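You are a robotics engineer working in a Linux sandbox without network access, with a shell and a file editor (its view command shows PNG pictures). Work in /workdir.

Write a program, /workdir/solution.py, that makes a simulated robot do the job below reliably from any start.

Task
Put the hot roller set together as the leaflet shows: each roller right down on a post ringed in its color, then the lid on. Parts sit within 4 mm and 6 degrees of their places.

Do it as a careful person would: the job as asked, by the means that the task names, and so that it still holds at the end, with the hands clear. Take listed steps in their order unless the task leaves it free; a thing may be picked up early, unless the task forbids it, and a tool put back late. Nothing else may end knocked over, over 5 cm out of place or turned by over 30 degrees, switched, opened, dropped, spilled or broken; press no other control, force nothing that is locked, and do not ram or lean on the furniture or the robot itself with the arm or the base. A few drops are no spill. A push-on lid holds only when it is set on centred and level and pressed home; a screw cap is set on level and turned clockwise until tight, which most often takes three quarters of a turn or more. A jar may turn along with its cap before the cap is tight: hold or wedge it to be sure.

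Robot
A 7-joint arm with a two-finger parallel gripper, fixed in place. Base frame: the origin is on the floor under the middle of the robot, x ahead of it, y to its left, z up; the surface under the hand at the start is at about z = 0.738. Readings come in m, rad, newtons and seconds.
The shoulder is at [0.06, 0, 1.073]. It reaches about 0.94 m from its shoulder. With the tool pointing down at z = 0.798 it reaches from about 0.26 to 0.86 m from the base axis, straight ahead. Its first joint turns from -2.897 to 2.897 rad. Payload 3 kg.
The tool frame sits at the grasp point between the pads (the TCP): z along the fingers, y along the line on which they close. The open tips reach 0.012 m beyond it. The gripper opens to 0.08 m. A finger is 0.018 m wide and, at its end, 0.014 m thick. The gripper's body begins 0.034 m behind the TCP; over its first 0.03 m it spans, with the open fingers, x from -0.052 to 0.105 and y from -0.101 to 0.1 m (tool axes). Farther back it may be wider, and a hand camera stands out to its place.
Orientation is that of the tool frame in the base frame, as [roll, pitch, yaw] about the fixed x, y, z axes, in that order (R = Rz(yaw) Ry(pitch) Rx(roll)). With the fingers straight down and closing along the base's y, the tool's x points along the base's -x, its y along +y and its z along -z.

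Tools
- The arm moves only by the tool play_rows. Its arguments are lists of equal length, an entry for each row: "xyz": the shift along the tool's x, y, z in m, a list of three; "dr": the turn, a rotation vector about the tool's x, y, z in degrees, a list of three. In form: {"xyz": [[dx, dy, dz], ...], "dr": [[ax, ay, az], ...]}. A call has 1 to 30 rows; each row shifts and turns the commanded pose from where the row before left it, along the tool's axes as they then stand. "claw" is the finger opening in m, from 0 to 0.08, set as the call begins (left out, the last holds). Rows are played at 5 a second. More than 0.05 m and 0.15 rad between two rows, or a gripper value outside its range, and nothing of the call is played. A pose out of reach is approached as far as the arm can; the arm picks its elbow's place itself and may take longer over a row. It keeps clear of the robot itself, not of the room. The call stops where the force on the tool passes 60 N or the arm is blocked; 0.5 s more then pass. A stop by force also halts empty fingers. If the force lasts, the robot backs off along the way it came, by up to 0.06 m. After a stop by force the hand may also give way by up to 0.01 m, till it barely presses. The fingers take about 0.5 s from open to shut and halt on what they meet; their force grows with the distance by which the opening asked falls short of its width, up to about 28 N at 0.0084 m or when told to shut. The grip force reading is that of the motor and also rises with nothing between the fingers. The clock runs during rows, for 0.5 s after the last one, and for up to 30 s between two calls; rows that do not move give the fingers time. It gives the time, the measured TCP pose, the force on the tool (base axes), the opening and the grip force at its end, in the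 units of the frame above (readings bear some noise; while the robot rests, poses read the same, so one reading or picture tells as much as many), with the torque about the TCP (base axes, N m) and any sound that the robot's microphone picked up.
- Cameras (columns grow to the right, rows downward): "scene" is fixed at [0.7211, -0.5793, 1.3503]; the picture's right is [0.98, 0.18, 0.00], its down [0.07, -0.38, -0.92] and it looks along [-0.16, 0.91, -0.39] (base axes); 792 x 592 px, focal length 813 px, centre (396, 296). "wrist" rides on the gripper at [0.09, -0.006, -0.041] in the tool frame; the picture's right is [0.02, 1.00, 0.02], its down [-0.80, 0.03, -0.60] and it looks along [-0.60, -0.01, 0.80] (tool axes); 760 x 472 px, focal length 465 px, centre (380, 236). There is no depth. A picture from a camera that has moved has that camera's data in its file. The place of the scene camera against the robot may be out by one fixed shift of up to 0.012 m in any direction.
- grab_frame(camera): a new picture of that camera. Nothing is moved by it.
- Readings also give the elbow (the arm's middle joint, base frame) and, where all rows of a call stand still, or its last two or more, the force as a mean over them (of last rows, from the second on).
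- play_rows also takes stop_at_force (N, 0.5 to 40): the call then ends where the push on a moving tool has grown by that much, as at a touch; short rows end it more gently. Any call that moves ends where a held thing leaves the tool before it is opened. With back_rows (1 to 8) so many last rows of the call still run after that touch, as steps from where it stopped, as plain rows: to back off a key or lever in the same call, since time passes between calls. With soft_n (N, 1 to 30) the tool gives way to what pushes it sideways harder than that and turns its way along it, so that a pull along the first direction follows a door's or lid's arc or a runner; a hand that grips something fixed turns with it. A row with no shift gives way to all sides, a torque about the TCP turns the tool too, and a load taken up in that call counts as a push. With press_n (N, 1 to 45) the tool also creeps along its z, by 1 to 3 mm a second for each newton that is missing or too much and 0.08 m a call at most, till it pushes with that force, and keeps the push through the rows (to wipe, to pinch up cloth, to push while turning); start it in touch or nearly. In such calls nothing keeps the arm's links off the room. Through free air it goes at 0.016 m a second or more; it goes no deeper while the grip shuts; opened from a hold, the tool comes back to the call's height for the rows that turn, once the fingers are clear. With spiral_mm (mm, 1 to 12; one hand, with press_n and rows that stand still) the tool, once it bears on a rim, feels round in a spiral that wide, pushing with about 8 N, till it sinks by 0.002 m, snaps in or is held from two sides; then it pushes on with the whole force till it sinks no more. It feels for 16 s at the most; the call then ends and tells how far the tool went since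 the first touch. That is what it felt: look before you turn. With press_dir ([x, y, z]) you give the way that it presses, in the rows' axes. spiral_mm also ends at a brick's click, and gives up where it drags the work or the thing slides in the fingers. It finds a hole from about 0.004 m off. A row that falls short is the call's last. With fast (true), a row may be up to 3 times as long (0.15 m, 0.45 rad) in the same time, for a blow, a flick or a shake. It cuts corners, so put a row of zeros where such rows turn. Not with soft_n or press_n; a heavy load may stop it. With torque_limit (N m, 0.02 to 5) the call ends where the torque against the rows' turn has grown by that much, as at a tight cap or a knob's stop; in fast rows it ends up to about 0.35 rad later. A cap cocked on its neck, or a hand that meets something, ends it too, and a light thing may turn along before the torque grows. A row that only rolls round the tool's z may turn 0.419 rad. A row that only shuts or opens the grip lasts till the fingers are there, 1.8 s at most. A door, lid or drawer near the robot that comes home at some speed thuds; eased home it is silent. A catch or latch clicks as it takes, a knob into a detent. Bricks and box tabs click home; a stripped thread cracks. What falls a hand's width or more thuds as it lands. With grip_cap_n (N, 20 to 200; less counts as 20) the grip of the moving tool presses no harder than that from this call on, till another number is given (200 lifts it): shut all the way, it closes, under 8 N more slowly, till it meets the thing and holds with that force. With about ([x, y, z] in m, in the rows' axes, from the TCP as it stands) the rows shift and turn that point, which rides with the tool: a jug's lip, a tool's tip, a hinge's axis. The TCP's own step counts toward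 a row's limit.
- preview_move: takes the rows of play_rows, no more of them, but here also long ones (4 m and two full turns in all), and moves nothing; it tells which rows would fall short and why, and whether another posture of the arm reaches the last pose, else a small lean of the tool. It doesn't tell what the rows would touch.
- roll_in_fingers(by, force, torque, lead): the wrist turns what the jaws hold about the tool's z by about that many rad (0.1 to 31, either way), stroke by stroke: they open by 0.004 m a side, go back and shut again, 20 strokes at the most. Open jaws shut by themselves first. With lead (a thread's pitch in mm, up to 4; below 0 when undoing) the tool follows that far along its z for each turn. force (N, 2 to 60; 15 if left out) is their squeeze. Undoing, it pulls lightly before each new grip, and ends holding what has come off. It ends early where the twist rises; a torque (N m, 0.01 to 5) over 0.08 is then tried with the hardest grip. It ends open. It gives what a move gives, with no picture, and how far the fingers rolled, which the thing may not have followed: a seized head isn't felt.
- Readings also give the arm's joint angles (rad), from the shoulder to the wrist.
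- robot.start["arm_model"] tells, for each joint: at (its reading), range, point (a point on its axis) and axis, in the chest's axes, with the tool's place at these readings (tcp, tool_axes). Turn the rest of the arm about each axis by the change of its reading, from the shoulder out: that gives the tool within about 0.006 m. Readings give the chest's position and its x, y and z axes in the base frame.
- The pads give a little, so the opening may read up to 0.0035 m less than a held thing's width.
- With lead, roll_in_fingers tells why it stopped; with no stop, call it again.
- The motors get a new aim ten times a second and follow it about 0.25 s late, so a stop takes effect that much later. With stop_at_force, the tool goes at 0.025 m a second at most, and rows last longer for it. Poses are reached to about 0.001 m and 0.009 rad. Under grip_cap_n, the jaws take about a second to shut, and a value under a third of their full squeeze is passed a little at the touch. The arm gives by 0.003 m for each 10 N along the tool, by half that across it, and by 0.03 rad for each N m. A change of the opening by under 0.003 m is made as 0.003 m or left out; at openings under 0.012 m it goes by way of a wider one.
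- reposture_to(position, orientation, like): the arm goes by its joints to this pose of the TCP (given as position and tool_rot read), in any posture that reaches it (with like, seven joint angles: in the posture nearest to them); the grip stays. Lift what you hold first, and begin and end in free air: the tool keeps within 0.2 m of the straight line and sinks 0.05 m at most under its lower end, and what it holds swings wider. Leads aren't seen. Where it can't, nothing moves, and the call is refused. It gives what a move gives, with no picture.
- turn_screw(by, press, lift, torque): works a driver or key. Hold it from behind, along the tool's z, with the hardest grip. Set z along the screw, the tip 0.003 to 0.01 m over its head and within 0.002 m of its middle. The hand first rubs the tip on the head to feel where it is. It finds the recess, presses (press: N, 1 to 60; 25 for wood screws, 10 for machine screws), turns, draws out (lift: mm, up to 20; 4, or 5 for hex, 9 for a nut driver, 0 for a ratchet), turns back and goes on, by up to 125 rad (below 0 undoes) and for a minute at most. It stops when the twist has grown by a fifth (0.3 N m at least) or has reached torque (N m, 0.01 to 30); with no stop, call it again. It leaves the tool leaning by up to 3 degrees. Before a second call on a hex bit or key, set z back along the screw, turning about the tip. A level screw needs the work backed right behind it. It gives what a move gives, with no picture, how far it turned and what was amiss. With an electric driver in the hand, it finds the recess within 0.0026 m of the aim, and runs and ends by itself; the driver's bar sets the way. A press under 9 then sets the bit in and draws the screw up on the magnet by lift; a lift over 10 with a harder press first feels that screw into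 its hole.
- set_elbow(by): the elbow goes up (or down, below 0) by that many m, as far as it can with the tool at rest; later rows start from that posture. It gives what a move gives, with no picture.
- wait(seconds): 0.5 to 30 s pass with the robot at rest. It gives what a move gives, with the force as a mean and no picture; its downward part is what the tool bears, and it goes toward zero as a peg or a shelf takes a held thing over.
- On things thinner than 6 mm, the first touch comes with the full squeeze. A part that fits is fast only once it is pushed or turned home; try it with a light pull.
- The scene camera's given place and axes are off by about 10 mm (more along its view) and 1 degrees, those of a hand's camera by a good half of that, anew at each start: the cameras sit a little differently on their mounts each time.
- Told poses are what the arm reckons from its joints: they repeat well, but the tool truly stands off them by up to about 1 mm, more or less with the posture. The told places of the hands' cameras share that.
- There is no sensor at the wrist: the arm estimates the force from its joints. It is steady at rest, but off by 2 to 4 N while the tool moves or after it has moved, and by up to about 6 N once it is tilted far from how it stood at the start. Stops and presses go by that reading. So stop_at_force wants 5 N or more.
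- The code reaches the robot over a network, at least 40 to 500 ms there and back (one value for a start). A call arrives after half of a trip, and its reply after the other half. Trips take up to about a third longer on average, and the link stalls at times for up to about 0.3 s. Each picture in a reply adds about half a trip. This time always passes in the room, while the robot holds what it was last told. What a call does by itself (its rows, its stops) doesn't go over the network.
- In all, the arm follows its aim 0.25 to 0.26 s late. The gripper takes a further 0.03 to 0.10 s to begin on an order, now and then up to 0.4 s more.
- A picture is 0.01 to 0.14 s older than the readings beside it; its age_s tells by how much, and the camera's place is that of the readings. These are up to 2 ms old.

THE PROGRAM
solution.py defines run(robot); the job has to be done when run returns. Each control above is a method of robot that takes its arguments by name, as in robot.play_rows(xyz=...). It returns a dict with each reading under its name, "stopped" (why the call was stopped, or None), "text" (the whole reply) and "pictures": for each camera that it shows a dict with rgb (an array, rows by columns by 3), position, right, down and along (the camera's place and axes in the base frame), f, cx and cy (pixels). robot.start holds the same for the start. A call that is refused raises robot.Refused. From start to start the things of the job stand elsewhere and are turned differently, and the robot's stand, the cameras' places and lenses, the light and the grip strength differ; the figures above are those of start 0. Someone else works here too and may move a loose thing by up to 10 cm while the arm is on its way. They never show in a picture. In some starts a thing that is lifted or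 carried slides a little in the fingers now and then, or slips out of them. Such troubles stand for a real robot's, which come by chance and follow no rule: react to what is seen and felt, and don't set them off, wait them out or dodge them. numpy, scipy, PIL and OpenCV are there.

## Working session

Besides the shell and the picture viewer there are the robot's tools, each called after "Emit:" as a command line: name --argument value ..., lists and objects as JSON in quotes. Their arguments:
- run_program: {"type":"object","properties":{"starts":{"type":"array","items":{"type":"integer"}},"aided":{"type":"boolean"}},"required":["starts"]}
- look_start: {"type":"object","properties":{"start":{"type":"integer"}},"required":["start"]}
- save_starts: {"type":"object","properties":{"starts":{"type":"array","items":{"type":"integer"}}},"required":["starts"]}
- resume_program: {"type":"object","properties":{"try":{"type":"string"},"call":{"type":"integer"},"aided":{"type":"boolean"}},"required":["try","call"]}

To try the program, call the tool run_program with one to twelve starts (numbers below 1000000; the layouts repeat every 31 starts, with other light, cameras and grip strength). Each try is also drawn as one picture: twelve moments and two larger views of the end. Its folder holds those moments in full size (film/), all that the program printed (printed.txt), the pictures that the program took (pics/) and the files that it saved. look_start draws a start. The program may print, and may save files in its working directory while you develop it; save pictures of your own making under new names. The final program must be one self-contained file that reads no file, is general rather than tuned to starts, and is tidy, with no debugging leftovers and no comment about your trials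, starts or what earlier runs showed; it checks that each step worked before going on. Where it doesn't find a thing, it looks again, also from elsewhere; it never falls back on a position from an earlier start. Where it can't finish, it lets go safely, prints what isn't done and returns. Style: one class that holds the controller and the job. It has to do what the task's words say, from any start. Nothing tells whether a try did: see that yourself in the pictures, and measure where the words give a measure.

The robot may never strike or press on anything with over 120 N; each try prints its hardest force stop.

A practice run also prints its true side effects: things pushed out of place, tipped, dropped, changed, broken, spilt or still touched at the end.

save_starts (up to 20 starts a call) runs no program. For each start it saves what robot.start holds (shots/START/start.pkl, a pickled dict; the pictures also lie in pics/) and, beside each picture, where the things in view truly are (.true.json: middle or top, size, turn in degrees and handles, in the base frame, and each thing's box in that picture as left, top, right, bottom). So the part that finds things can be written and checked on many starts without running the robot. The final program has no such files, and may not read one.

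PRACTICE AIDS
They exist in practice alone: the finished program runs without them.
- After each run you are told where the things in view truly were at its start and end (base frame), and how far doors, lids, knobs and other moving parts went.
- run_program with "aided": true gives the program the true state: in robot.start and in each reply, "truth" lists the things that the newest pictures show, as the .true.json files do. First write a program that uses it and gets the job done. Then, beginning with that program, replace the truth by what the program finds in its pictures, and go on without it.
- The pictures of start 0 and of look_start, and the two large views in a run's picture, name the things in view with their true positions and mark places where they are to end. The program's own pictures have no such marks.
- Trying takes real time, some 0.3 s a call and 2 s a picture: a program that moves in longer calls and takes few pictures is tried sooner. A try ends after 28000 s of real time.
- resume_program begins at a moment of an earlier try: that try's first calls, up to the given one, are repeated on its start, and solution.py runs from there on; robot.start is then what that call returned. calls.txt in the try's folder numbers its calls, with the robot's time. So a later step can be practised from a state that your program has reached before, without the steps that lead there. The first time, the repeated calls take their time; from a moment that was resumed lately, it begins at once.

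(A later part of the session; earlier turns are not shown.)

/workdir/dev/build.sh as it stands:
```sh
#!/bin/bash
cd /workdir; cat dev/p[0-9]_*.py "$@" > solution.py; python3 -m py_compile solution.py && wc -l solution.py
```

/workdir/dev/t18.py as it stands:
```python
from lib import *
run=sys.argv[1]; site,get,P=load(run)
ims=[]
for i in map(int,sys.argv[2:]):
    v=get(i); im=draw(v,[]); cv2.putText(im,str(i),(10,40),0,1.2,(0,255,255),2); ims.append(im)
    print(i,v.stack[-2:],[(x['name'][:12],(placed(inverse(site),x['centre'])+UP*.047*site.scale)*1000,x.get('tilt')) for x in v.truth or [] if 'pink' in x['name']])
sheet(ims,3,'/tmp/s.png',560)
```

Emit:
run_program --starts '[236,237,238,239,240,241,242,243,244,245,246,247]' --aided false

```text
start 236: the program ran to its end; ended at 299 s after 169 calls; force stops 0; side effects: none; picture: runs/033_start236/film.png
truly, at the start (base frame, m): small pink roller middle [0.486, 0.44, 0.767], turned 65.0 degrees; small pink roller middle [0.646, 0.408, 0.767], turned 126.0 degrees; medium teal roller middle [0.702, 0.484, 0.767], turned 35.0 degrees; medium teal roller middle [0.535, 0.491, 0.767], turned -179.0 degrees; large purple roller middle [0.565, 0.378, 0.767], turned -104.0 degrees; large purple roller middle [0.628, 0.543, 0.767], turned -47.0 degrees; heater lid middle [0.218, 0.761, 0.783], turned 48.0 degrees
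truly, at the end (base frame, m): small pink roller middle [0.399, 0.67, 0.811], turned 95.0 degrees; small pink roller middle [0.359, 0.628, 0.811], turned 171.0 degrees; medium teal roller middle [0.434, 0.636, 0.811], turned 50.0 degrees; medium teal roller middle [0.394, 0.594, 0.811], turned -164.0 degrees; large purple roller middle [0.434, 0.556, 0.811], turned -45.0 degrees; large purple roller middle [0.474, 0.597, 0.811], turned -1.0 degrees; heater lid middle [0.417, 0.61, 0.821], turned 136.0 degrees; roller heater middle [0.418, 0.611, 0.781], turned -44.0 degrees; roller board middle [0.425, 0.618, 0.734], turned -44.0 degrees; roller leaflet middle [0.567, 0.85, 0.864], turned -43.0 degrees

start 237: the program ran to its end; ended at 278 s after 177 calls; force stops 0; side effects: none; picture: runs/033_start237/film.png
truly, at the start (base frame, m): small pink roller middle [0.561, 0.0, 0.774], turned -105.0 degrees; small pink roller middle [0.658, -0.148, 0.774], turned -73.0 degrees; medium teal roller middle [0.765, -0.1, 0.774], turned -35.0 degrees; medium teal roller middle [0.666, -0.035, 0.774], turned 97.0 degrees; large purple roller middle [0.571, -0.153, 0.774], turned -8.0 degrees; large purple roller middle [0.762, -0.039, 0.774], turned 99.0 degrees; heater lid middle [0.605, 0.416, 0.792], turned 141.0 degrees; roller heater middle [0.64, 0.138, 0.789], turned -83.0 degrees; roller board middle [0.65, 0.14, 0.74], turned -83.0 degrees
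truly, at the end (base frame, m): small pink roller middle [0.603, 0.19, 0.821], turned -75.0 degrees; small pink roller middle [0.664, 0.198, 0.821], turned -60.0 degrees; medium teal roller middle [0.61, 0.141, 0.821], turned -30.0 degrees; medium teal roller middle [0.67, 0.147, 0.821], turned 98.0 degrees; large purple roller middle [0.617, 0.082, 0.821], turned 52.0 degrees; large purple roller middle [0.677, 0.09, 0.821], turned 55.0 degrees; heater lid middle [0.641, 0.138, 0.831], turned 97.0 degrees; roller heater middle [0.64, 0.138, 0.789], turned -83.0 degrees; roller board middle [0.65, 0.14, 0.74], turned -83.0 degrees; roller leaflet middle [0.914, 0.213, 0.87], turned -83.0 degrees

start 238: the program ran to its end; ended at 310 s after 200 calls; force stops 0; side effects: none; picture: runs/033_start238/film.png
truly, at the start (base frame, m): small pink roller middle [0.559, 0.055, 0.769], turned 47.0 degrees; small pink roller middle [0.661, -0.076, 0.769], turned 0.0 degrees; medium teal roller middle [0.742, -0.104, 0.769], turned 1.0 degrees; medium teal roller middle [0.646, 0.034, 0.769], turned -99.0 degrees; large purple roller middle [0.564, -0.097, 0.769], turned 46.0 degrees; large purple roller middle [0.733, 0.0, 0.769], turned -55.0 degrees; heater lid middle [0.643, 0.477, 0.786], turned 16.0 degrees; roller heater middle [0.634, 0.183, 0.784], turned -83.0 degrees; roller board middle [0.644, 0.184, 0.736], turned -83.0 degrees
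truly, at the end (base frame, m): small pink roller middle [0.598, 0.238, 0.815], turned 75.0 degrees; small pink roller middle [0.656, 0.242, 0.815], turned 43.0 degrees; medium teal roller middle [0.66, 0.193, 0.815], turned -2.0 degrees; medium teal roller middle [0.601, 0.189, 0.815], turned -117.0 degrees; large purple roller middle [0.606, 0.132, 0.815], turned 104.0 degrees; large purple roller middle [0.664, 0.137, 0.815], turned -102.0 degrees; heater lid middle [0.631, 0.185, 0.824], turned 95.0 degrees; roller heater middle [0.631, 0.185, 0.784], turned -85.0 degrees; roller board middle [0.644, 0.184, 0.736], turned -83.0 degrees; roller leaflet middle [0.912, 0.216, 0.866], turned -83.0 degrees

start 239: the program ran to its end; ended at 295 s after 169 calls; force stops 0; side effects: none; picture: runs/033_start239/film.png
truly, at the start (base frame, m): small pink roller middle [0.576, 0.013, 0.773], turned 32.0 degrees; small pink roller middle [0.705, -0.102, 0.773], turned -58.0 degrees; medium teal roller middle [0.761, -0.112, 0.773], turned -123.0 degrees; medium teal roller middle [0.685, 0.025, 0.773], turned -117.0 degrees; large purple roller middle [0.56, -0.109, 0.773], turned 77.0 degrees; large purple roller middle [0.765, 0.009, 0.773], turned -83.0 degrees; heater lid middle [0.632, 0.449, 0.791], turned 173.0 degrees; roller heater middle [0.672, 0.16, 0.789], turned -88.0 degrees
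truly, at the end (base frame, m): small pink roller middle [0.64, 0.215, 0.821], turned 47.0 degrees; small pink roller middle [0.701, 0.218, 0.821], turned -90.0 degrees; medium teal roller middle [0.703, 0.166, 0.821], turned -123.0 degrees; medium teal roller middle [0.642, 0.164, 0.821], turned -149.0 degrees; large purple roller middle [0.644, 0.106, 0.821], turned 137.0 degrees; large purple roller middle [0.705, 0.108, 0.821], turned -113.0 degrees; heater lid middle [0.672, 0.159, 0.83], turned 92.0 degrees; roller heater middle [0.672, 0.16, 0.789], turned -88.0 degrees; roller board middle [0.682, 0.16, 0.739], turned -88.0 degrees; roller leaflet middle [0.949, 0.19, 0.869], turned -86.0 degrees

start 240: the program ran to its end; ended at 283 s after 170 calls; force stops 0; side effects: none; picture: runs/033_start240/film.png
truly, at the start (base frame, m): small pink roller middle [0.585, 0.064, 0.771], turned 72.0 degrees; small pink roller middle [0.716, -0.108, 0.771], turned 151.0 degrees; medium teal roller middle [0.765, -0.066, 0.771], turned -121.0 degrees; medium teal roller middle [0.676, 0.022, 0.771], turned -37.0 degrees; large purple roller middle [0.583, -0.095, 0.771], turned -100.0 degrees; large purple roller middle [0.77, 0.021, 0.771], turned 96.0 degrees; heater lid middle [0.629, 0.418, 0.788], turned -10.0 degrees; coral towel middle [0.685, -0.336, 0.755], its own corners [[0.634, -0.228, 0.739], [0.606, -0.339, 0.74], [0.597, -0.459, 0.741], [0.668, -0.244, 0.776]], 29% lying open
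truly, at the end (base frame, m): small pink roller middle [0.632, 0.253, 0.818], turned 102.0 degrees; small pink roller middle [0.693, 0.26, 0.818], turned 150.0 degrees; medium teal roller middle [0.698, 0.208, 0.818], turned 150.0 degrees; medium teal roller middle [0.636, 0.203, 0.818], turned -37.0 degrees; large purple roller middle [0.642, 0.143, 0.818], turned -40.0 degrees; large purple roller middle [0.703, 0.15, 0.818], turned 52.0 degrees; heater lid middle [0.668, 0.199, 0.828], turned -85.0 degrees; roller heater middle [0.667, 0.199, 0.786], turned -85.0 degrees; roller board middle [0.677, 0.2, 0.736], turned -85.0 degrees; roller leaflet middle [0.934, 0.189, 0.866], turned -84.0 degrees

start 241: the program ran to its end; ended at 274 s after 173 calls; force stops 0; side effects: none; picture: runs/033_start241/film.png
truly, at the start (base frame, m): small pink roller middle [0.522, 0.399, 0.784], turned -154.0 degrees; small pink roller middle [0.7, 0.328, 0.784], turned -93.0 degrees; medium teal roller middle [0.784, 0.374, 0.784], turned 32.0 degrees; medium teal roller middle [0.624, 0.413, 0.784], turned -146.0 degrees; large purple roller middle [0.62, 0.307, 0.784], turned 18.0 degrees; large purple roller middle [0.653, 0.509, 0.784], turned 133.0 degrees; heater lid middle [0.315, 0.678, 0.802], turned 51.0 degrees
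truly, at the end (base frame, m): small pink roller middle [0.469, 0.608, 0.832], turned 161.0 degrees; small pink roller middle [0.426, 0.564, 0.832], turned -92.0 degrees; medium teal roller middle [0.505, 0.573, 0.832], turned 92.0 degrees; medium teal roller middle [0.463, 0.529, 0.832], turned 168.0 degrees; large purple roller middle [0.505, 0.487, 0.832], turned -12.0 degrees; large purple roller middle [0.548, 0.53, 0.832], turned 105.0 degrees; heater lid middle [0.488, 0.546, 0.842], turned 136.0 degrees; roller heater middle [0.488, 0.546, 0.8], turned -44.0 degrees; roller board middle [0.495, 0.553, 0.75], turned -44.0 degrees; roller leaflet middle [0.663, 0.769, 0.879], turned -43.0 degrees

start 242: the program ran to its end; ended at 272 s after 169 calls; force stops 0; side effects: none; picture: runs/033_start242/film.png
truly, at the start (base frame, m): small pink roller middle [0.599, -0.105, 0.782], turned -50.0 degrees; small pink roller middle [0.671, -0.2, 0.782], turned -39.0 degrees; medium teal roller middle [0.729, -0.226, 0.782], turned 72.0 degrees; medium teal roller middle [0.671, -0.089, 0.782], turned -154.0 degrees; large purple roller middle [0.587, -0.201, 0.782], turned -135.0 degrees; large purple roller middle [0.749, -0.076, 0.782], turned -113.0 degrees; heater lid middle [0.609, 0.306, 0.8], turned 9.0 degrees; roller heater middle [0.658, 0.074, 0.797], turned -92.0 degrees; roller board middle [0.668, 0.074, 0.748], turned -92.0 degrees
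truly, at the end (base frame, m): small pink roller middle [0.63, 0.131, 0.829], turned -51.0 degrees; small pink roller middle [0.69, 0.129, 0.829], turned -69.0 degrees; medium teal roller middle [0.689, 0.079, 0.829], turned 27.0 degrees; medium teal roller middle [0.629, 0.081, 0.829], turned -169.0 degrees; large purple roller middle [0.627, 0.023, 0.829], turned -165.0 degrees; large purple roller middle [0.687, 0.021, 0.829], turned -143.0 degrees; heater lid middle [0.659, 0.074, 0.838], turned 89.0 degrees; roller heater middle [0.658, 0.074, 0.797], turned -92.0 degrees; roller board middle [0.668, 0.074, 0.748], turned -92.0 degrees; roller leaflet middle [0.938, 0.006, 0.878], turned -92.0 degrees

start 243: the program ran to its end; ended at 289 s after 187 calls; force stops 0; side effects: none; picture: runs/033_start243/film.png
truly, at the start (base frame, m): small pink roller middle [0.513, 0.309, 0.784], turned -87.0 degrees; small pink roller middle [0.7, 0.259, 0.784], turned -131.0 degrees; medium teal roller middle [0.786, 0.311, 0.784], turned 160.0 degrees; medium teal roller middle [0.616, 0.392, 0.784], turned 167.0 degrees; large purple roller middle [0.624, 0.183, 0.784], turned 166.0 degrees; large purple roller middle [0.695, 0.387, 0.784], turned -73.0 degrees; heater lid middle [0.313, 0.713, 0.801], turned -139.0 degrees; roller heater middle [0.497, 0.477, 0.799], turned -45.0 degrees; roller board middle [0.504, 0.484, 0.749], turned -45.0 degrees
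truly, at the end (base frame, m): small pink roller middle [0.436, 0.496, 0.831], turned -43.0 degrees; small pink roller middle [0.479, 0.539, 0.831], turned -85.0 degrees; medium teal roller middle [0.471, 0.46, 0.831], turned -125.0 degrees; medium teal roller middle [0.515, 0.503, 0.831], turned 151.0 degrees; large purple roller middle [0.513, 0.418, 0.831], turned 151.0 degrees; large purple roller middle [0.556, 0.461, 0.831], turned -103.0 degrees; heater lid middle [0.498, 0.476, 0.841], turned 135.0 degrees; roller heater middle [0.497, 0.477, 0.799], turned -45.0 degrees; roller board middle [0.504, 0.484, 0.749], turned -45.0 degrees; roller leaflet middle [0.701, 0.676, 0.879], turned -45.0 degrees

start 244: the program ran to its end; ended at 317 s after 171 calls; force stops 0; side effects: none; picture: runs/033_start244/film.png
truly, at the start (base frame, m): small pink roller middle [0.536, 0.343, 0.771], turned 154.0 degrees; small pink roller middle [0.667, 0.311, 0.771], turned -148.0 degrees; medium teal roller middle [0.767, 0.351, 0.771], turned -47.0 degrees; medium teal roller middle [0.604, 0.393, 0.771], turned 76.0 degrees; large purple roller middle [0.614, 0.275, 0.771], turned -144.0 degrees; large purple roller middle [0.661, 0.45, 0.771], turned 10.0 degrees; heater lid middle [0.299, 0.733, 0.789], turned 151.0 degrees
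truly, at the end (base frame, m): small pink roller middle [0.442, 0.56, 0.818], turned 136.0 degrees; small pink roller middle [0.49, 0.598, 0.818], turned -178.0 degrees; medium teal roller middle [0.522, 0.558, 0.818], turned 102.0 degrees; medium teal roller middle [0.475, 0.52, 0.818], turned 75.0 degrees; large purple roller middle [0.512, 0.474, 0.818], turned -173.0 degrees; large purple roller middle [0.56, 0.513, 0.818], turned -20.0 degrees; heater lid middle [0.502, 0.534, 0.828], turned 129.0 degrees; roller heater middle [0.502, 0.534, 0.786], turned -51.0 degrees; roller board middle [0.51, 0.54, 0.736], turned -51.0 degrees; roller leaflet middle [0.704, 0.726, 0.866], turned -54.0 degrees

start 245: the program ran to its end; ended at 270 s after 173 calls; force stops 0; side effects: none; picture: runs/033_start245/film.png
truly, at the start (base frame, m): small pink roller middle [0.549, 0.057, 0.769], turned -129.0 degrees; small pink roller middle [0.684, -0.107, 0.769], turned 75.0 degrees; medium teal roller middle [0.748, -0.149, 0.769], turned -48.0 degrees; medium teal roller middle [0.679, 0.05, 0.769], turned -13.0 degrees; large purple roller middle [0.57, -0.075, 0.769], turned -41.0 degrees; large purple roller middle [0.783, -0.009, 0.769], turned 41.0 degrees; heater lid middle [0.627, 0.43, 0.786], turned 144.0 degrees; roller heater middle [0.649, 0.191, 0.783], turned -88.0 degrees; roller board middle [0.658, 0.191, 0.735], turned -88.0 degrees
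truly, at the end (base frame, m): small pink roller middle [0.617, 0.244, 0.814], turned -128.0 degrees; small pink roller middle [0.676, 0.247, 0.814], turned 45.0 degrees; medium teal roller middle [0.62, 0.195, 0.814], turned -78.0 degrees; medium teal roller middle [0.679, 0.197, 0.814], turned -29.0 degrees; large purple roller middle [0.622, 0.138, 0.814], turned 20.0 degrees; large purple roller middle [0.681, 0.141, 0.814], turned -3.0 degrees; heater lid middle [0.649, 0.191, 0.824], turned -88.0 degrees; roller heater middle [0.649, 0.191, 0.783], turned -88.0 degrees; roller board middle [0.658, 0.191, 0.735], turned -88.0 degrees; roller leaflet middle [0.928, 0.211, 0.865], turned -88.0 degrees

start 246: the program ran to its end; ended at 391 s after 193 calls; force stops 0; side effects: none; picture: runs/033_start246/film.png
truly, at the start (base frame, m): small pink roller middle [0.533, 0.336, 0.775], turned 80.0 degrees; small pink roller middle [0.676, 0.328, 0.775], turned -125.0 degrees; medium teal roller middle [0.763, 0.361, 0.775], turned 48.0 degrees; medium teal roller middle [0.59, 0.422, 0.775], turned 55.0 degrees; large purple roller middle [0.602, 0.241, 0.775], turned 172.0 degrees; large purple roller middle [0.692, 0.437, 0.775], turned -170.0 degrees; heater lid middle [0.285, 0.68, 0.792], turned -155.0 degrees
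truly, at the end (base frame, m): small pink roller middle [0.41, 0.527, 0.822], turned 96.0 degrees; small pink roller middle [0.451, 0.572, 0.822], turned -107.0 degrees; medium teal roller middle [0.448, 0.493, 0.822], turned 48.0 degrees; medium teal roller middle [0.489, 0.538, 0.822], turned 56.0 degrees; large purple roller middle [0.491, 0.454, 0.822], turned -130.0 degrees; large purple roller middle [0.533, 0.499, 0.822], turned 160.0 degrees; heater lid middle [0.473, 0.512, 0.832], turned 138.0 degrees; roller heater middle [0.472, 0.511, 0.79], turned -42.0 degrees; roller board middle [0.479, 0.519, 0.74], turned -42.0 degrees; roller leaflet middle [0.628, 0.756, 0.87], turned -43.0 degrees

start 247: the program ran to its end; ended at 259 s after 169 calls; force stops 0; side effects: none; picture: runs/033_start247/film.png
truly, at the start (base frame, m): small pink roller middle [0.429, 0.424, 0.772], turned 59.0 degrees; small pink roller middle [0.591, 0.455, 0.772], turned -9.0 degrees; medium teal roller middle [0.666, 0.501, 0.772], turned -5.0 degrees; medium teal roller middle [0.467, 0.545, 0.772], turned 161.0 degrees; large purple roller middle [0.505, 0.381, 0.772], turned -146.0 degrees; large purple roller middle [0.571, 0.582, 0.772], turned 167.0 degrees; heater lid middle [0.202, 0.793, 0.789], turned -34.0 degrees; roller heater middle [0.39, 0.637, 0.787], turned -45.0 degrees; roller board middle [0.397, 0.644, 0.74], turned -45.0 degrees
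truly, at the end (base frame, m): small pink roller middle [0.33, 0.654, 0.817], turned 44.0 degrees; small pink roller middle [0.372, 0.696, 0.817], turned 36.0 degrees; medium teal roller middle [0.406, 0.662, 0.817], turned -21.0 degrees; medium teal roller middle [0.366, 0.62, 0.817], turned 102.0 degrees; large purple roller middle [0.406, 0.581, 0.817], turned -101.0 degrees; large purple roller middle [0.446, 0.622, 0.817], turned 136.0 degrees; heater lid middle [0.39, 0.636, 0.827], turned -45.0 degrees; roller heater middle [0.39, 0.637, 0.787], turned -45.0 degrees; roller board middle [0.397, 0.644, 0.74], turned -45.0 degrees; roller leaflet middle [0.587, 0.842, 0.869], turned -45.0 degrees
```

```bash
cd /workdir && for d in runs/033_*; do echo "== $d"; grep -E "PRINT|SLID|Trace|locate_heater|    call|inspect|set_down" $d/out.txt | grep -v "Done:" | cut -c1-170; grep " lower " $d/out.txt | awk '{v=$4+0; if (v>3||v<-4) print}'; done
```

```text
== runs/033_start236
== runs/033_start237
89/p28 t133 check_hold SLID [2.  0.1 2.6] [-0.   0.1 -0. ]
== runs/033_start238
45/p15 t69 check_hold SLID [0.9 0.9 2. ] [0.  0.1 0. ]
PRINT Setback: it is no longer where it was seen.
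133/p39 t207 lower 3.1; [-2.0, -0.6, 1.1]
190/p57 t292 lower 4.7; [-2.6, -1.0, 0.4]
== runs/033_start239
== runs/033_start240
== runs/033_start241
== runs/033_start242
== runs/033_start243
129/p39 t195 check_hold SLID [0.7 0.  4.6] [-0.1  0.1  0. ]
    call 155 236.1 row 5: the held thing left the tool;  0.0  ['put_on_heater', 'travel'] [-294.4   34.7  175.7]
PRINT Setback: it slipped out of the fingers.
174/p53 t264 check_hold SLID [0.1 0.1 2.5] [ 0. -0.  0.]
== runs/033_start244
88/p27 t160 check_hold SLID [-4.  -0.4  1.5] [ 0.1 -0.3 -0. ]
== runs/033_start245
== runs/033_start246
    call 157 313.8 row 4: the held thing left the tool;  0.0  ['put_on_heater', 'travel'] [-252.2    0.5  154.4]
PRINT Setback: it slipped out of the fingers.
== runs/033_start247
```

```bash
cd /workdir && grep -v "locate_rollers\| plan " runs/033_start238/out.txt | cut -c1-160; for d in runs/033_*; do grep -c " lower " $d/out.txt; done | tr '\n' ' '
```

```text
9/p4 t16 measure_site heater [634.4 183.7 785.6] yaw -83.1 s 0.980; [-3.4  4.  -3.   9.8 -6.3 -4.7]
13/p6 t24 check_posts set(); heater [634.4 183.7 785.6] yaw -83.1 s 0.980
20/p8 t35 lower 0.5; [-1.3, 0.2, 0.9]
21/p8 t36 pick [ 0.6  0.  15.1]; 23.5
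27/p9 t46 lower -0.2; [-1.4, 0.6, 1.9]
34/p12 t54 check_posts {1}; heater [634.4 183.7 785.6] yaw -83.1 s 0.980
41/p14 t64 lower 0.8; [-0.6, 0.9, -0.3]
42/p14 t65 pick [ 0.5  0.  15.4]; 23.5
45/p15 t69 check_hold SLID [0.9 0.9 2. ] [0.  0.1 0. ]
48/p15 t76 lower -0.6; [-1.9, -0.6, -0.5]
55/p18 t84 check_posts {0, 1}; heater [634.4 183.7 785.6] yaw -83.1 s 0.980
62/p20 t98 lower 0.3; [-2.8, 0.2, 0.0]
63/p20 t99 pick [ 0.1 -0.  14.8]; 28.6
69/p21 t108 lower -0.3; [-2.2, -0.5, 0.7]
76/p24 t118 check_posts {0, 1, 3}; heater [634.4 183.7 785.6] yaw -83.1 s 0.980
    reposture 78 [0.539, 0.052, -0.649, 2.196, 0.038, 0.909, -0.024] [-0.042, 0.042, -0.063, 2.196, 0.0, 0.908, 0.003] 1.9 None [0.2 0.  0.1]
84/p26 t130 lower 0.5; [-2.1, 0.6, 1.6]
85/p26 t131 pick [ 0.1 -0.  15. ]; 27.9
91/p27 t141 lower -0.0; [-3.1, 0.4, 1.0]
98/p30 t152 check_posts {0, 1, 2, 3}; heater [634.4 183.7 785.6] yaw -83.1 s 0.980
105/p32 t163 lower -0.2; [-2.6, -0.4, 1.0]
106/p32 t164 pick [-0.  -0.  14.3]; 35.4
112/p33 t175 lower -0.5; [-2.0, 1.6, 0.5]
119/p36 t185 check_posts {0, 1, 2, 3, 4}; heater [634.4 183.7 785.6] yaw -83.1 s 0.980
126/p38 t195 lower -0.1; [-0.2, -0.1, -0.9]
127/p38 t196 pick [ 1.3  0.  14.4]; 35.7
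133/p39 t207 lower 3.1; [-2.0, -0.6, 1.1]
143/p41 t220 lower 2.8; [-3.3, -0.1, 1.4]
151/p44 t231 check_posts {0, 1, 2, 3, 4, 5}; heater [631.7 185.7 785.6] yaw -85.2 s 0.980
155/p46 t239 sight_knob knob [-290.6   44.3   86.9] yaw -77.7
159/p48 t247 sight_knob knob [-290.9   44.4   86.5] yaw -78.3
159/p48 t247 locate_lid knob [-290.9   44.4   86.5] yaw -78.3; False
PRINT Setback: it is no longer where it was seen.
169/p51 t259 check_posts {0, 1, 2, 3, 4, 5}; heater [631.7 185.7 785.6] yaw -85.2 s 0.980
173/p53 t267 sight_knob knob [-220.5  -12.6   85.7] yaw -78.3
177/p55 t274 sight_knob knob [-220.6  -13.    86.2] yaw -78.5
177/p55 t274 locate_lid knob [-220.6  -13.    86.2] yaw -78.5; False
182/p56 t279 lower 0.5; [-1.3, 0.6, 0.1]
183/p56 t281 pick [0.7 0.  6.3]; 15.0
190/p57 t292 lower 4.7; [-2.6, -1.0, 0.4]
196/p59 t302 sight_knob knob [ -2.1  -2.2 124.4] yaw -0.4
200/p61 t310 sight_knob knob [ -2.5  -2.4 123.7] yaw -0.7
200/p61 t310 locate_lid knob [ -2.5  -2.4 123.7] yaw -0.7; False
PRINT Done: all six rollers are down on their posts and the lid is on.
cpu 25 time 310 calls 200 pics 62
14 14 15 14 14 14 14 15 14 14 15 14 
```

```bash
cd /workdir/dev && python3 t18.py 033_start238 39 40 41 42 56 57 >/dev/null
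```

```text
(no output)
```

View /tmp/s.png

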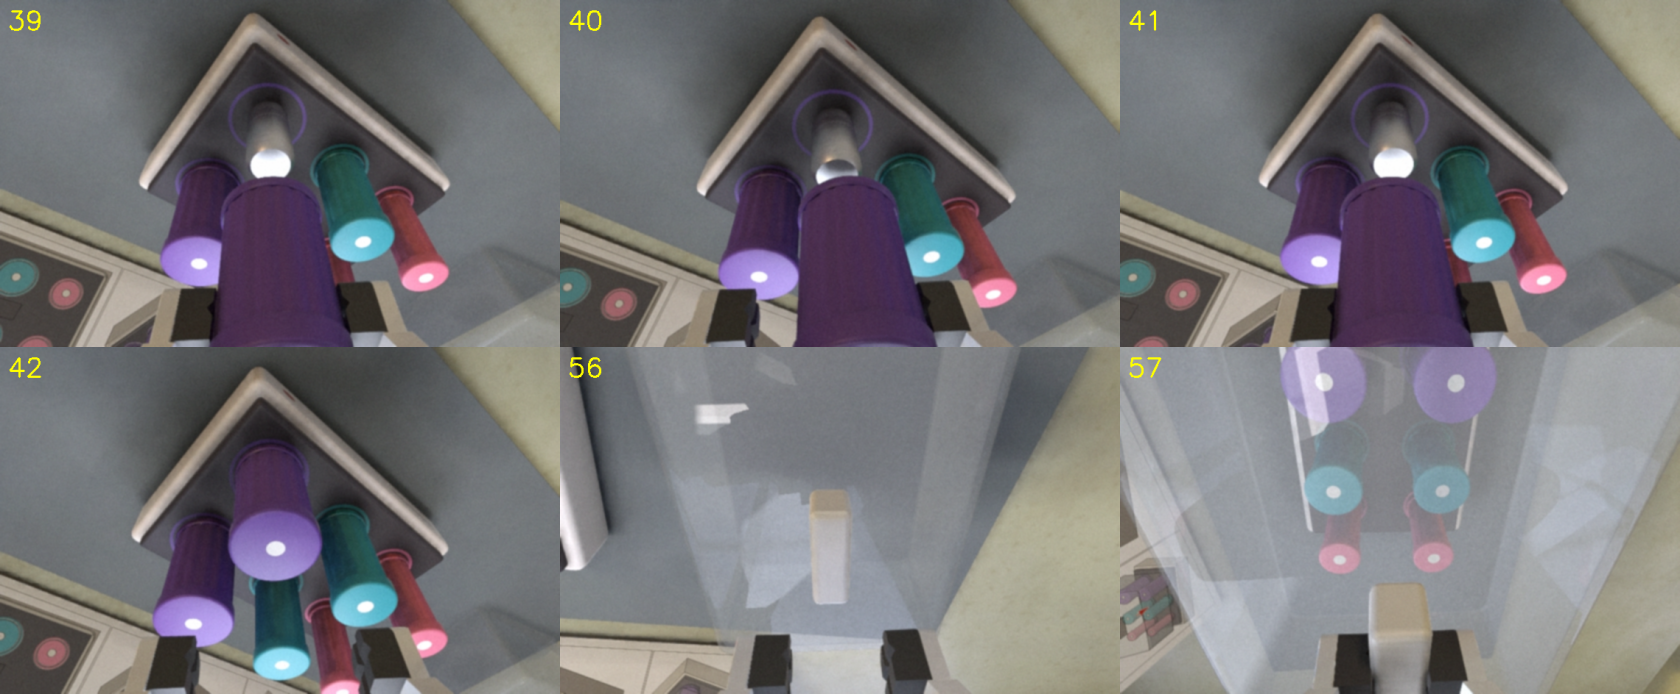

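```bash
cd /workdir && dev/build.sh && cp solution.py dev/final_v3.py && grep -c "DEV\|_log\|truth" solution.py; python3 -m pyflakes solution.py 2>&1 | head
```

```text
1482 solution.py
0
python3.13: No module named pyflakes
```

Emit:
run_program --starts '[248,249,250,251,252,253,254,255,256,257,258,259]' --aided false

```text
start 248: the program ran to its end; ended at 280 s after 169 calls; force stops 0; side effects: none; picture: runs/034_start248/film.png
truly, at the start (base frame, m): small pink roller middle [0.575, 0.35, 0.774], turned 100.0 degrees; small pink roller middle [0.734, 0.3, 0.774], turned 140.0 degrees; medium teal roller middle [0.755, 0.378, 0.774], turned -129.0 degrees; medium teal roller middle [0.637, 0.391, 0.774], turned 152.0 degrees; large purple roller middle [0.621, 0.26, 0.774], turned -164.0 degrees; large purple roller middle [0.712, 0.468, 0.774], turned -56.0 degrees; heater lid middle [0.352, 0.743, 0.791], turned -128.0 degrees; roller heater middle [0.513, 0.533, 0.789], turned -48.0 degrees; roller board middle [0.52, 0.539, 0.741], turned -48.0 degrees
truly, at the end (base frame, m): small pink roller middle [0.454, 0.555, 0.82], turned 115.0 degrees; small pink roller middle [0.497, 0.594, 0.82], turned 156.0 degrees; medium teal roller middle [0.53, 0.557, 0.82], turned -101.0 degrees; medium teal roller middle [0.488, 0.517, 0.82], turned -165.0 degrees; large purple roller middle [0.526, 0.475, 0.82], turned 165.0 degrees; large purple roller middle [0.569, 0.516, 0.82], turned 95.0 degrees; heater lid middle [0.514, 0.534, 0.83], turned -48.0 degrees; roller heater middle [0.513, 0.533, 0.789], turned -48.0 degrees; roller board middle [0.52, 0.539, 0.741], turned -48.0 degrees; roller leaflet middle [0.722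, 0.723, 0.871], turned -48.0 degrees
Done: all six rollers are down on their posts and the lid is on.

start 249: the program ran to its end; ended at 300 s after 187 calls; force stops 0; side effects: none; picture: runs/034_start249/film.png
truly, at the start (base frame, m): small pink roller middle [0.558, 0.359, 0.779], turned 38.0 degrees; small pink roller middle [0.696, 0.324, 0.779], turned -178.0 degrees; medium teal roller middle [0.791, 0.342, 0.779], turned -110.0 degrees; medium teal roller middle [0.615, 0.448, 0.779], turned -70.0 degrees; large purple roller middle [0.634, 0.268, 0.779], turned 97.0 degrees; large purple roller middle [0.668, 0.47, 0.779], turned -167.0 degrees; heater lid middle [0.319, 0.671, 0.796], turned 32.0 degrees
truly, at the end (base frame, m): small pink roller middle [0.434, 0.528, 0.824], turned 39.0 degrees; small pink roller middle [0.476, 0.568, 0.824], turned 166.0 degrees; medium teal roller middle [0.51, 0.534, 0.824], turned -49.0 degrees; medium teal roller middle [0.468, 0.492, 0.824], turned -146.0 degrees; large purple roller middle [0.507, 0.452, 0.824], turned 66.0 degrees; large purple roller middle [0.549, 0.492, 0.824], turned -123.0 degrees; heater lid middle [0.492, 0.509, 0.833], turned -46.0 degrees; roller heater middle [0.493, 0.509, 0.793], turned -46.0 degrees; roller board middle [0.5, 0.515, 0.746], turned -46.0 degrees; roller leaflet middle [0.718, 0.689, 0.875], turned -46.0 degrees
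Setback: it is no longer where it was seen.
Done: all six rollers are down on their posts and the lid is on.

start 250: the program ran to its end; ended at 367 s after 189 calls; force stops 0; side effects: none; picture: runs/034_start250/film.png
truly, at the start (base frame, m): small pink roller middle [0.534, 0.394, 0.78], turned -160.0 degrees; small pink roller middle [0.72, 0.381, 0.78], turned 93.0 degrees; medium teal roller middle [0.795, 0.43, 0.78], turned 63.0 degrees; medium teal roller middle [0.638, 0.422, 0.78], turned -122.0 degrees; large purple roller middle [0.663, 0.289, 0.78], turned 41.0 degrees; large purple roller middle [0.684, 0.514, 0.78], turned 171.0 degrees; heater lid middle [0.285, 0.681, 0.797], turned -157.0 degrees; roller heater middle [0.486, 0.555, 0.795], turned -42.0 degrees; roller board middle [0.492, 0.562, 0.746], turned -42.0 degrees
truly, at the end (base frame, m): small pink roller middle [0.424, 0.571, 0.826], turned -131.0 degrees; small pink roller middle [0.464, 0.615, 0.826], turned 63.0 degrees; medium teal roller middle [0.462, 0.537, 0.826], turned 94.0 degrees; medium teal roller middle [0.502, 0.581, 0.826], turned -165.0 degrees; large purple roller middle [0.504, 0.498, 0.826], turned 9.0 degrees; large purple roller middle [0.545, 0.542, 0.826], turned -144.0 degrees; heater lid middle [0.486, 0.554, 0.836], turned 138.0 degrees; roller heater middle [0.486, 0.555, 0.795], turned -42.0 degrees; roller board middle [0.492, 0.562, 0.746], turned -42.0 degrees; roller leaflet middle [0.692, 0.739, 0.876], turned -39.0 degrees
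Setback: it is no longer where it was seen.
Done: all six rollers are down on their posts and the lid is on.

start 251: the program ran to its end; ended at 269 s after 169 calls; force stops 0; side effects: none; picture: runs/034_start251/film.png
truly, at the start (base frame, m): small pink roller middle [0.482, 0.392, 0.768], turned 20.0 degrees; small pink roller middle [0.633, 0.392, 0.768], turned -37.0 degrees; medium teal roller middle [0.699, 0.412, 0.768], turned -16.0 degrees; medium teal roller middle [0.559, 0.437, 0.768], turned 176.0 degrees; large purple roller middle [0.606, 0.332, 0.768], turned -112.0 degrees; large purple roller middle [0.64, 0.478, 0.768], turned -96.0 degrees; heater lid middle [0.263, 0.752, 0.786], turned 38.0 degrees
truly, at the end (base frame, m): small pink roller middle [0.36, 0.566, 0.815], turned 20.0 degrees; small pink roller middle [0.397, 0.613, 0.815], turned 9.0 degrees; medium teal roller middle [0.437, 0.581, 0.815], turned -1.0 degrees; medium teal roller middle [0.399, 0.534, 0.815], turned -169.0 degrees; large purple roller middle [0.443, 0.498, 0.815], turned -51.0 degrees; large purple roller middle [0.482, 0.545, 0.815], turned -141.0 degrees; heater lid middle [0.423, 0.554, 0.825], turned -39.0 degrees; roller heater middle [0.422, 0.554, 0.783], turned -39.0 degrees; roller board middle [0.428, 0.561, 0.734], turned -39.0 degrees; roller leaflet middle [0.63, 0.738, 0.864], turned -37.0 degrees
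Done: all six rollers are down on their posts and the lid is on.

start 252: the program ran to its end; ended at 348 s after 189 calls; force stops 0; side effects: none; picture: runs/034_start252/film.png
truly, at the start (base frame, m): small pink roller middle [0.558, 0.068, 0.776], turned -140.0 degrees; small pink roller middle [0.663, -0.088, 0.776], turned 133.0 degrees; medium teal roller middle [0.769, -0.128, 0.776], turned 119.0 degrees; medium teal roller middle [0.656, 0.036, 0.776], turned 179.0 degrees; large purple roller middle [0.609, -0.09, 0.776], turned -22.0 degrees; large purple roller middle [0.74, -0.012, 0.776], turned 1.0 degrees; heater lid middle [0.581, 0.467, 0.794], turned 37.0 degrees
truly, at the end (base frame, m): small pink roller middle [0.616, 0.237, 0.823], turned -125.0 degrees; small pink roller middle [0.677, 0.241, 0.823], turned 103.0 degrees; medium teal roller middle [0.681, 0.19, 0.823], turned 104.0 degrees; medium teal roller middle [0.619, 0.186, 0.823], turned 180.0 degrees; large purple roller middle [0.623, 0.125, 0.823], turned 38.0 degrees; large purple roller middle [0.685, 0.13, 0.823], turned -44.0 degrees; heater lid middle [0.65, 0.181, 0.833], turned 95.0 degrees; roller heater middle [0.65, 0.182, 0.791], turned -86.0 degrees; roller board middle [0.659, 0.182, 0.741], turned -86.0 degrees; roller leaflet middle [0.926, 0.256, 0.871], turned -86.0 degrees
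Setback: it is no longer where it was seen.
Done: all six rollers are down on their posts and the lid is on.

start 253: the program ran to its end; ended at 321 s after 175 calls; force stops 0; side effects: none; picture: runs/034_start253/film.png
truly, at the start (base frame, m): small pink roller middle [0.498, 0.327, 0.786], turned 135.0 degrees; small pink roller middle [0.661, 0.259, 0.786], turned -178.0 degrees; medium teal roller middle [0.759, 0.346, 0.786], turned -171.0 degrees; medium teal roller middle [0.596, 0.367, 0.786], turned -69.0 degrees; large purple roller middle [0.55, 0.23, 0.786], turned -76.0 degrees; large purple roller middle [0.678, 0.405, 0.786], turned -57.0 degrees; heater lid middle [0.344, 0.704, 0.803], turned -145.0 degrees; coral towel middle [0.792, 0.054, 0.771], its own corners [[0.69, 0.118, 0.755], [0.726, 0.009, 0.755], [0.785, -0.096, 0.756], [0.726, 0.123, 0.792]], 29% lying open
truly, at the end (base frame, m): small pink roller middle [0.427, 0.52, 0.832], turned 150.0 degrees; small pink roller middle [0.474, 0.557, 0.832], turned -177.0 degrees; medium teal roller middle [0.458, 0.48, 0.832], turned -96.0 degrees; medium teal roller middle [0.505, 0.517, 0.832], turned -69.0 degrees; large purple roller middle [0.495, 0.434, 0.832], turned -105.0 degrees; large purple roller middle [0.541, 0.472, 0.832], turned -103.0 degrees; heater lid middle [0.485, 0.494, 0.842], turned -52.0 degrees; roller heater middle [0.485, 0.494, 0.801], turned -52.0 degrees; roller board middle [0.493, 0.5, 0.752], turned -52.0 degrees; roller leaflet middle [0.719, 0.663, 0.882], turned -52.0 degrees
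Done: all six rollers are down on their posts and the lid is on.

start 254: the program ran to its end; ended at 345 s after 197 calls; force stops 0; side effects: none; picture: runs/034_start254/film.png
truly, at the start (base frame, m): small pink roller middle [0.569, -0.053, 0.775], turned 53.0 degrees; small pink roller middle [0.695, -0.155, 0.775], turned -37.0 degrees; medium teal roller middle [0.787, -0.196, 0.775], turned -47.0 degrees; medium teal roller middle [0.691, -0.074, 0.775], turned -50.0 degrees; large purple roller middle [0.583, -0.175, 0.775], turned -171.0 degrees; large purple roller middle [0.794, -0.068, 0.775], turned -139.0 degrees; heater lid middle [0.691, 0.423, 0.793], turned -121.0 degrees
truly, at the end (base frame, m): small pink roller middle [0.657, 0.177, 0.822], turned 38.0 degrees; small pink roller middle [0.718, 0.177, 0.822], turned -67.0 degrees; medium teal roller middle [0.656, 0.127, 0.822], turned -31.0 degrees; medium teal roller middle [0.717, 0.126, 0.822], turned -3.0 degrees; large purple roller middle [0.655, 0.068, 0.822], turned 159.0 degrees; large purple roller middle [0.716, 0.067, 0.822], turned -91.0 degrees; heater lid middle [0.685, 0.12, 0.832], turned -91.0 degrees; roller heater middle [0.686, 0.12, 0.79], turned -91.0 degrees; roller board middle [0.696, 0.12, 0.741], turned -91.0 degrees; roller leaflet middle [0.966, 0.104, 0.87], turned -90.0 degrees
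Setback: it is no longer where it was seen.
Done: all six rollers are down on their posts and the lid is on.

start 255: the program ran to its end; ended at 270 s after 169 calls; force stops 0; side effects: none; picture: runs/034_start255/film.png
truly, at the start (base frame, m): small pink roller middle [0.467, 0.463, 0.78], turned 3.0 degrees; small pink roller middle [0.66, 0.416, 0.78], turned 8.0 degrees; medium teal roller middle [0.694, 0.47, 0.78], turned -58.0 degrees; medium teal roller middle [0.543, 0.506, 0.78], turned 59.0 degrees; large purple roller middle [0.602, 0.362, 0.78], turned -115.0 degrees; large purple roller middle [0.603, 0.549, 0.78], turned -102.0 degrees; heater lid middle [0.225, 0.845, 0.797], turned 83.0 degrees; roller heater middle [0.42, 0.623, 0.795], turned -43.0 degrees; roller board middle [0.427, 0.63, 0.746], turned -43.0 degrees
truly, at the end (base frame, m): small pink roller middle [0.358, 0.64, 0.827], turned 33.0 degrees; small pink roller middle [0.4, 0.684, 0.827], turned 38.0 degrees; medium teal roller middle [0.437, 0.65, 0.827], turned -74.0 degrees; medium teal roller middle [0.396, 0.605, 0.827], turned 59.0 degrees; large purple roller middle [0.439, 0.565, 0.827], turned -55.0 degrees; large purple roller middle [0.48, 0.61, 0.827], turned -132.0 degrees; heater lid middle [0.421, 0.622, 0.837], turned 137.0 degrees; roller heater middle [0.42, 0.623, 0.795], turned -43.0 degrees; roller board middle [0.427, 0.63, 0.746], turned -43.0 degrees; roller leaflet middle [0.58, 0.848, 0.875], turned -43.0 degrees
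Done: all six rollers are down on their posts and the lid is on.

start 256: the program ran to its end; ended at 314 s after 169 calls; force stops 0; side effects: none; picture: runs/034_start256/film.png
truly, at the start (base frame, m): small pink roller middle [0.446, 0.403, 0.785], turned -84.0 degrees; small pink roller middle [0.597, 0.359, 0.785], turned -179.0 degrees; medium teal roller middle [0.646, 0.453, 0.785], turned -12.0 degrees; medium teal roller middle [0.509, 0.468, 0.785], turned -22.0 degrees; large purple roller middle [0.513, 0.297, 0.785], turned 49.0 degrees; large purple roller middle [0.619, 0.494, 0.785], turned 168.0 degrees; heater lid middle [0.203, 0.76, 0.803], turned 134.0 degrees
truly, at the end (base frame, m): small pink roller middle [0.344, 0.604, 0.833], turned -69.0 degrees; small pink roller middle [0.389, 0.644, 0.833], turned -135.0 degrees; medium teal roller middle [0.424, 0.607, 0.833], turned -27.0 degrees; medium teal roller middle [0.379, 0.566, 0.833], turned -36.0 degrees; large purple roller middle [0.42, 0.522, 0.833], turned 19.0 degrees; large purple roller middle [0.465, 0.564, 0.833], turned -146.0 degrees; heater lid middle [0.406, 0.582, 0.843], turned 133.0 degrees; roller heater middle [0.405, 0.582, 0.801], turned -47.0 degrees; roller board middle [0.412, 0.589, 0.751], turned -47.0 degrees; roller leaflet middle [0.618, 0.758, 0.88], turned -49.0 degrees
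Done: all six rollers are down on their posts and the lid is on.

start 257: the program ran to its end; ended at 303 s after 169 calls; force stops 0; side effects: none; picture: runs/034_start257/film.png
truly, at the start (base frame, m): small pink roller middle [0.553, -0.196, 0.777], turned 18.0 degrees; small pink roller middle [0.639, -0.289, 0.777], turned 86.0 degrees; medium teal roller middle [0.709, -0.328, 0.777], turned 178.0 degrees; medium teal roller middle [0.666, -0.152, 0.777], turned -60.0 degrees; large purple roller middle [0.551, -0.274, 0.777], turned 72.0 degrees; large purple roller middle [0.762, -0.188, 0.777], turned 117.0 degrees; heater lid middle [0.635, 0.244, 0.794], turned 87.0 degrees; coral towel middle [0.594, -0.548, 0.763], its own corners [[0.557, -0.434, 0.747], [0.515, -0.54, 0.747], [0.49, -0.658, 0.748], [0.588, -0.454, 0.784]], 29% lying open
truly, at the end (base frame, m): small pink roller middle [0.678, 0.039, 0.823], turned 32.0 degrees; small pink roller middle [0.619, 0.041, 0.823], turned 57.0 degrees; medium teal roller middle [0.676, -0.01, 0.823], turned 144.0 degrees; medium teal roller middle [0.617, -0.009, 0.823], turned -90.0 degrees; large purple roller middle [0.615, -0.065, 0.823], turned 58.0 degrees; large purple roller middle [0.673, -0.067, 0.823], turned 87.0 degrees; heater lid middle [0.646, -0.015, 0.832], turned 88.0 degrees; roller heater middle [0.646, -0.015, 0.792], turned -92.0 degrees; roller board middle [0.656, -0.015, 0.744], turned -92.0 degrees; roller leaflet middle [0.926, 0.009, 0.874], turned -93.0 degrees
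Done: all six rollers are down on their posts and the lid is on.

start 258: the program ran to its end; ended at 303 s after 170 calls; force stops 0; side effects: none; picture: runs/034_start258/film.png
truly, at the start (base frame, m): small pink roller middle [0.57, -0.053, 0.769], turned 86.0 degrees; small pink roller middle [0.669, -0.212, 0.769], turned -64.0 degrees; medium teal roller middle [0.749, -0.161, 0.769], turned -53.0 degrees; medium teal roller middle [0.665, -0.059, 0.769], turned -109.0 degrees; large purple roller middle [0.566, -0.18, 0.769], turned 50.0 degrees; large purple roller middle [0.768, -0.07, 0.769], turned -23.0 degrees; heater lid middle [0.72, 0.359, 0.786], turned 155.0 degrees; roller heater middle [0.672, 0.108, 0.784], turned -93.0 degrees; roller board middle [0.681, 0.108, 0.737], turned -93.0 degrees
truly, at the end (base frame, m): small pink roller middle [0.646, 0.164, 0.814], turned 100.0 degrees; small pink roller middle [0.703, 0.16, 0.814], turned -93.0 degrees; medium teal roller middle [0.7, 0.113, 0.814], turned -37.0 degrees; medium teal roller middle [0.643, 0.115, 0.814], turned -109.0 degrees; large purple roller middle [0.641, 0.059, 0.814], turned 20.0 degrees; large purple roller middle [0.698, 0.057, 0.814], turned 22.0 degrees; heater lid middle [0.672, 0.108, 0.823], turned 87.0 degrees; roller heater middle [0.672, 0.108, 0.784], turned -93.0 degrees; roller board middle [0.681, 0.108, 0.737], turned -93.0 degrees; roller leaflet middle [0.949, 0.102, 0.867], turned -96.0 degrees
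Done: all six rollers are down on their posts and the lid is on.

start 259: the program ran to its end; ended at 304 s after 169 calls; force stops 0; side effects: none; picture: runs/034_start259/film.png
truly, at the start (base frame, m): small pink roller middle [0.576, 0.271, 0.778], turned 125.0 degrees; small pink roller middle [0.749, 0.246, 0.778], turned -171.0 degrees; medium teal roller middle [0.792, 0.266, 0.778], turned 17.0 degrees; medium teal roller middle [0.641, 0.346, 0.778], turned 170.0 degrees; large purple roller middle [0.635, 0.194, 0.778], turned 155.0 degrees; large purple roller middle [0.717, 0.352, 0.778], turned 35.0 degrees; heater lid middle [0.39, 0.7, 0.796], turned -15.0 degrees; roller heater middle [0.538, 0.455, 0.793], turned -51.0 degrees; roller board middle [0.546, 0.461, 0.743], turned -51.0 degrees
truly, at the end (base frame, m): small pink roller middle [0.479, 0.481, 0.826], turned 125.0 degrees; small pink roller middle [0.527, 0.52, 0.826], turned 173.0 degrees; medium teal roller middle [0.559, 0.478, 0.826], turned 1.0 degrees; medium teal roller middle [0.511, 0.441, 0.826], turned 110.0 degrees; large purple roller middle [0.548, 0.394, 0.826], turned 140.0 degrees; large purple roller middle [0.597, 0.432, 0.826], turned -10.0 degrees; heater lid middle [0.54, 0.454, 0.836], turned -51.0 degrees; roller heater middle [0.539, 0.455, 0.793], turned -51.0 degrees; roller board middle [0.546, 0.461, 0.743], turned -51.0 degrees; roller leaflet middle [0.756, 0.63, 0.873], turned -51.0 degrees
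Done: all six rollers are down on their posts and the lid is on.
```

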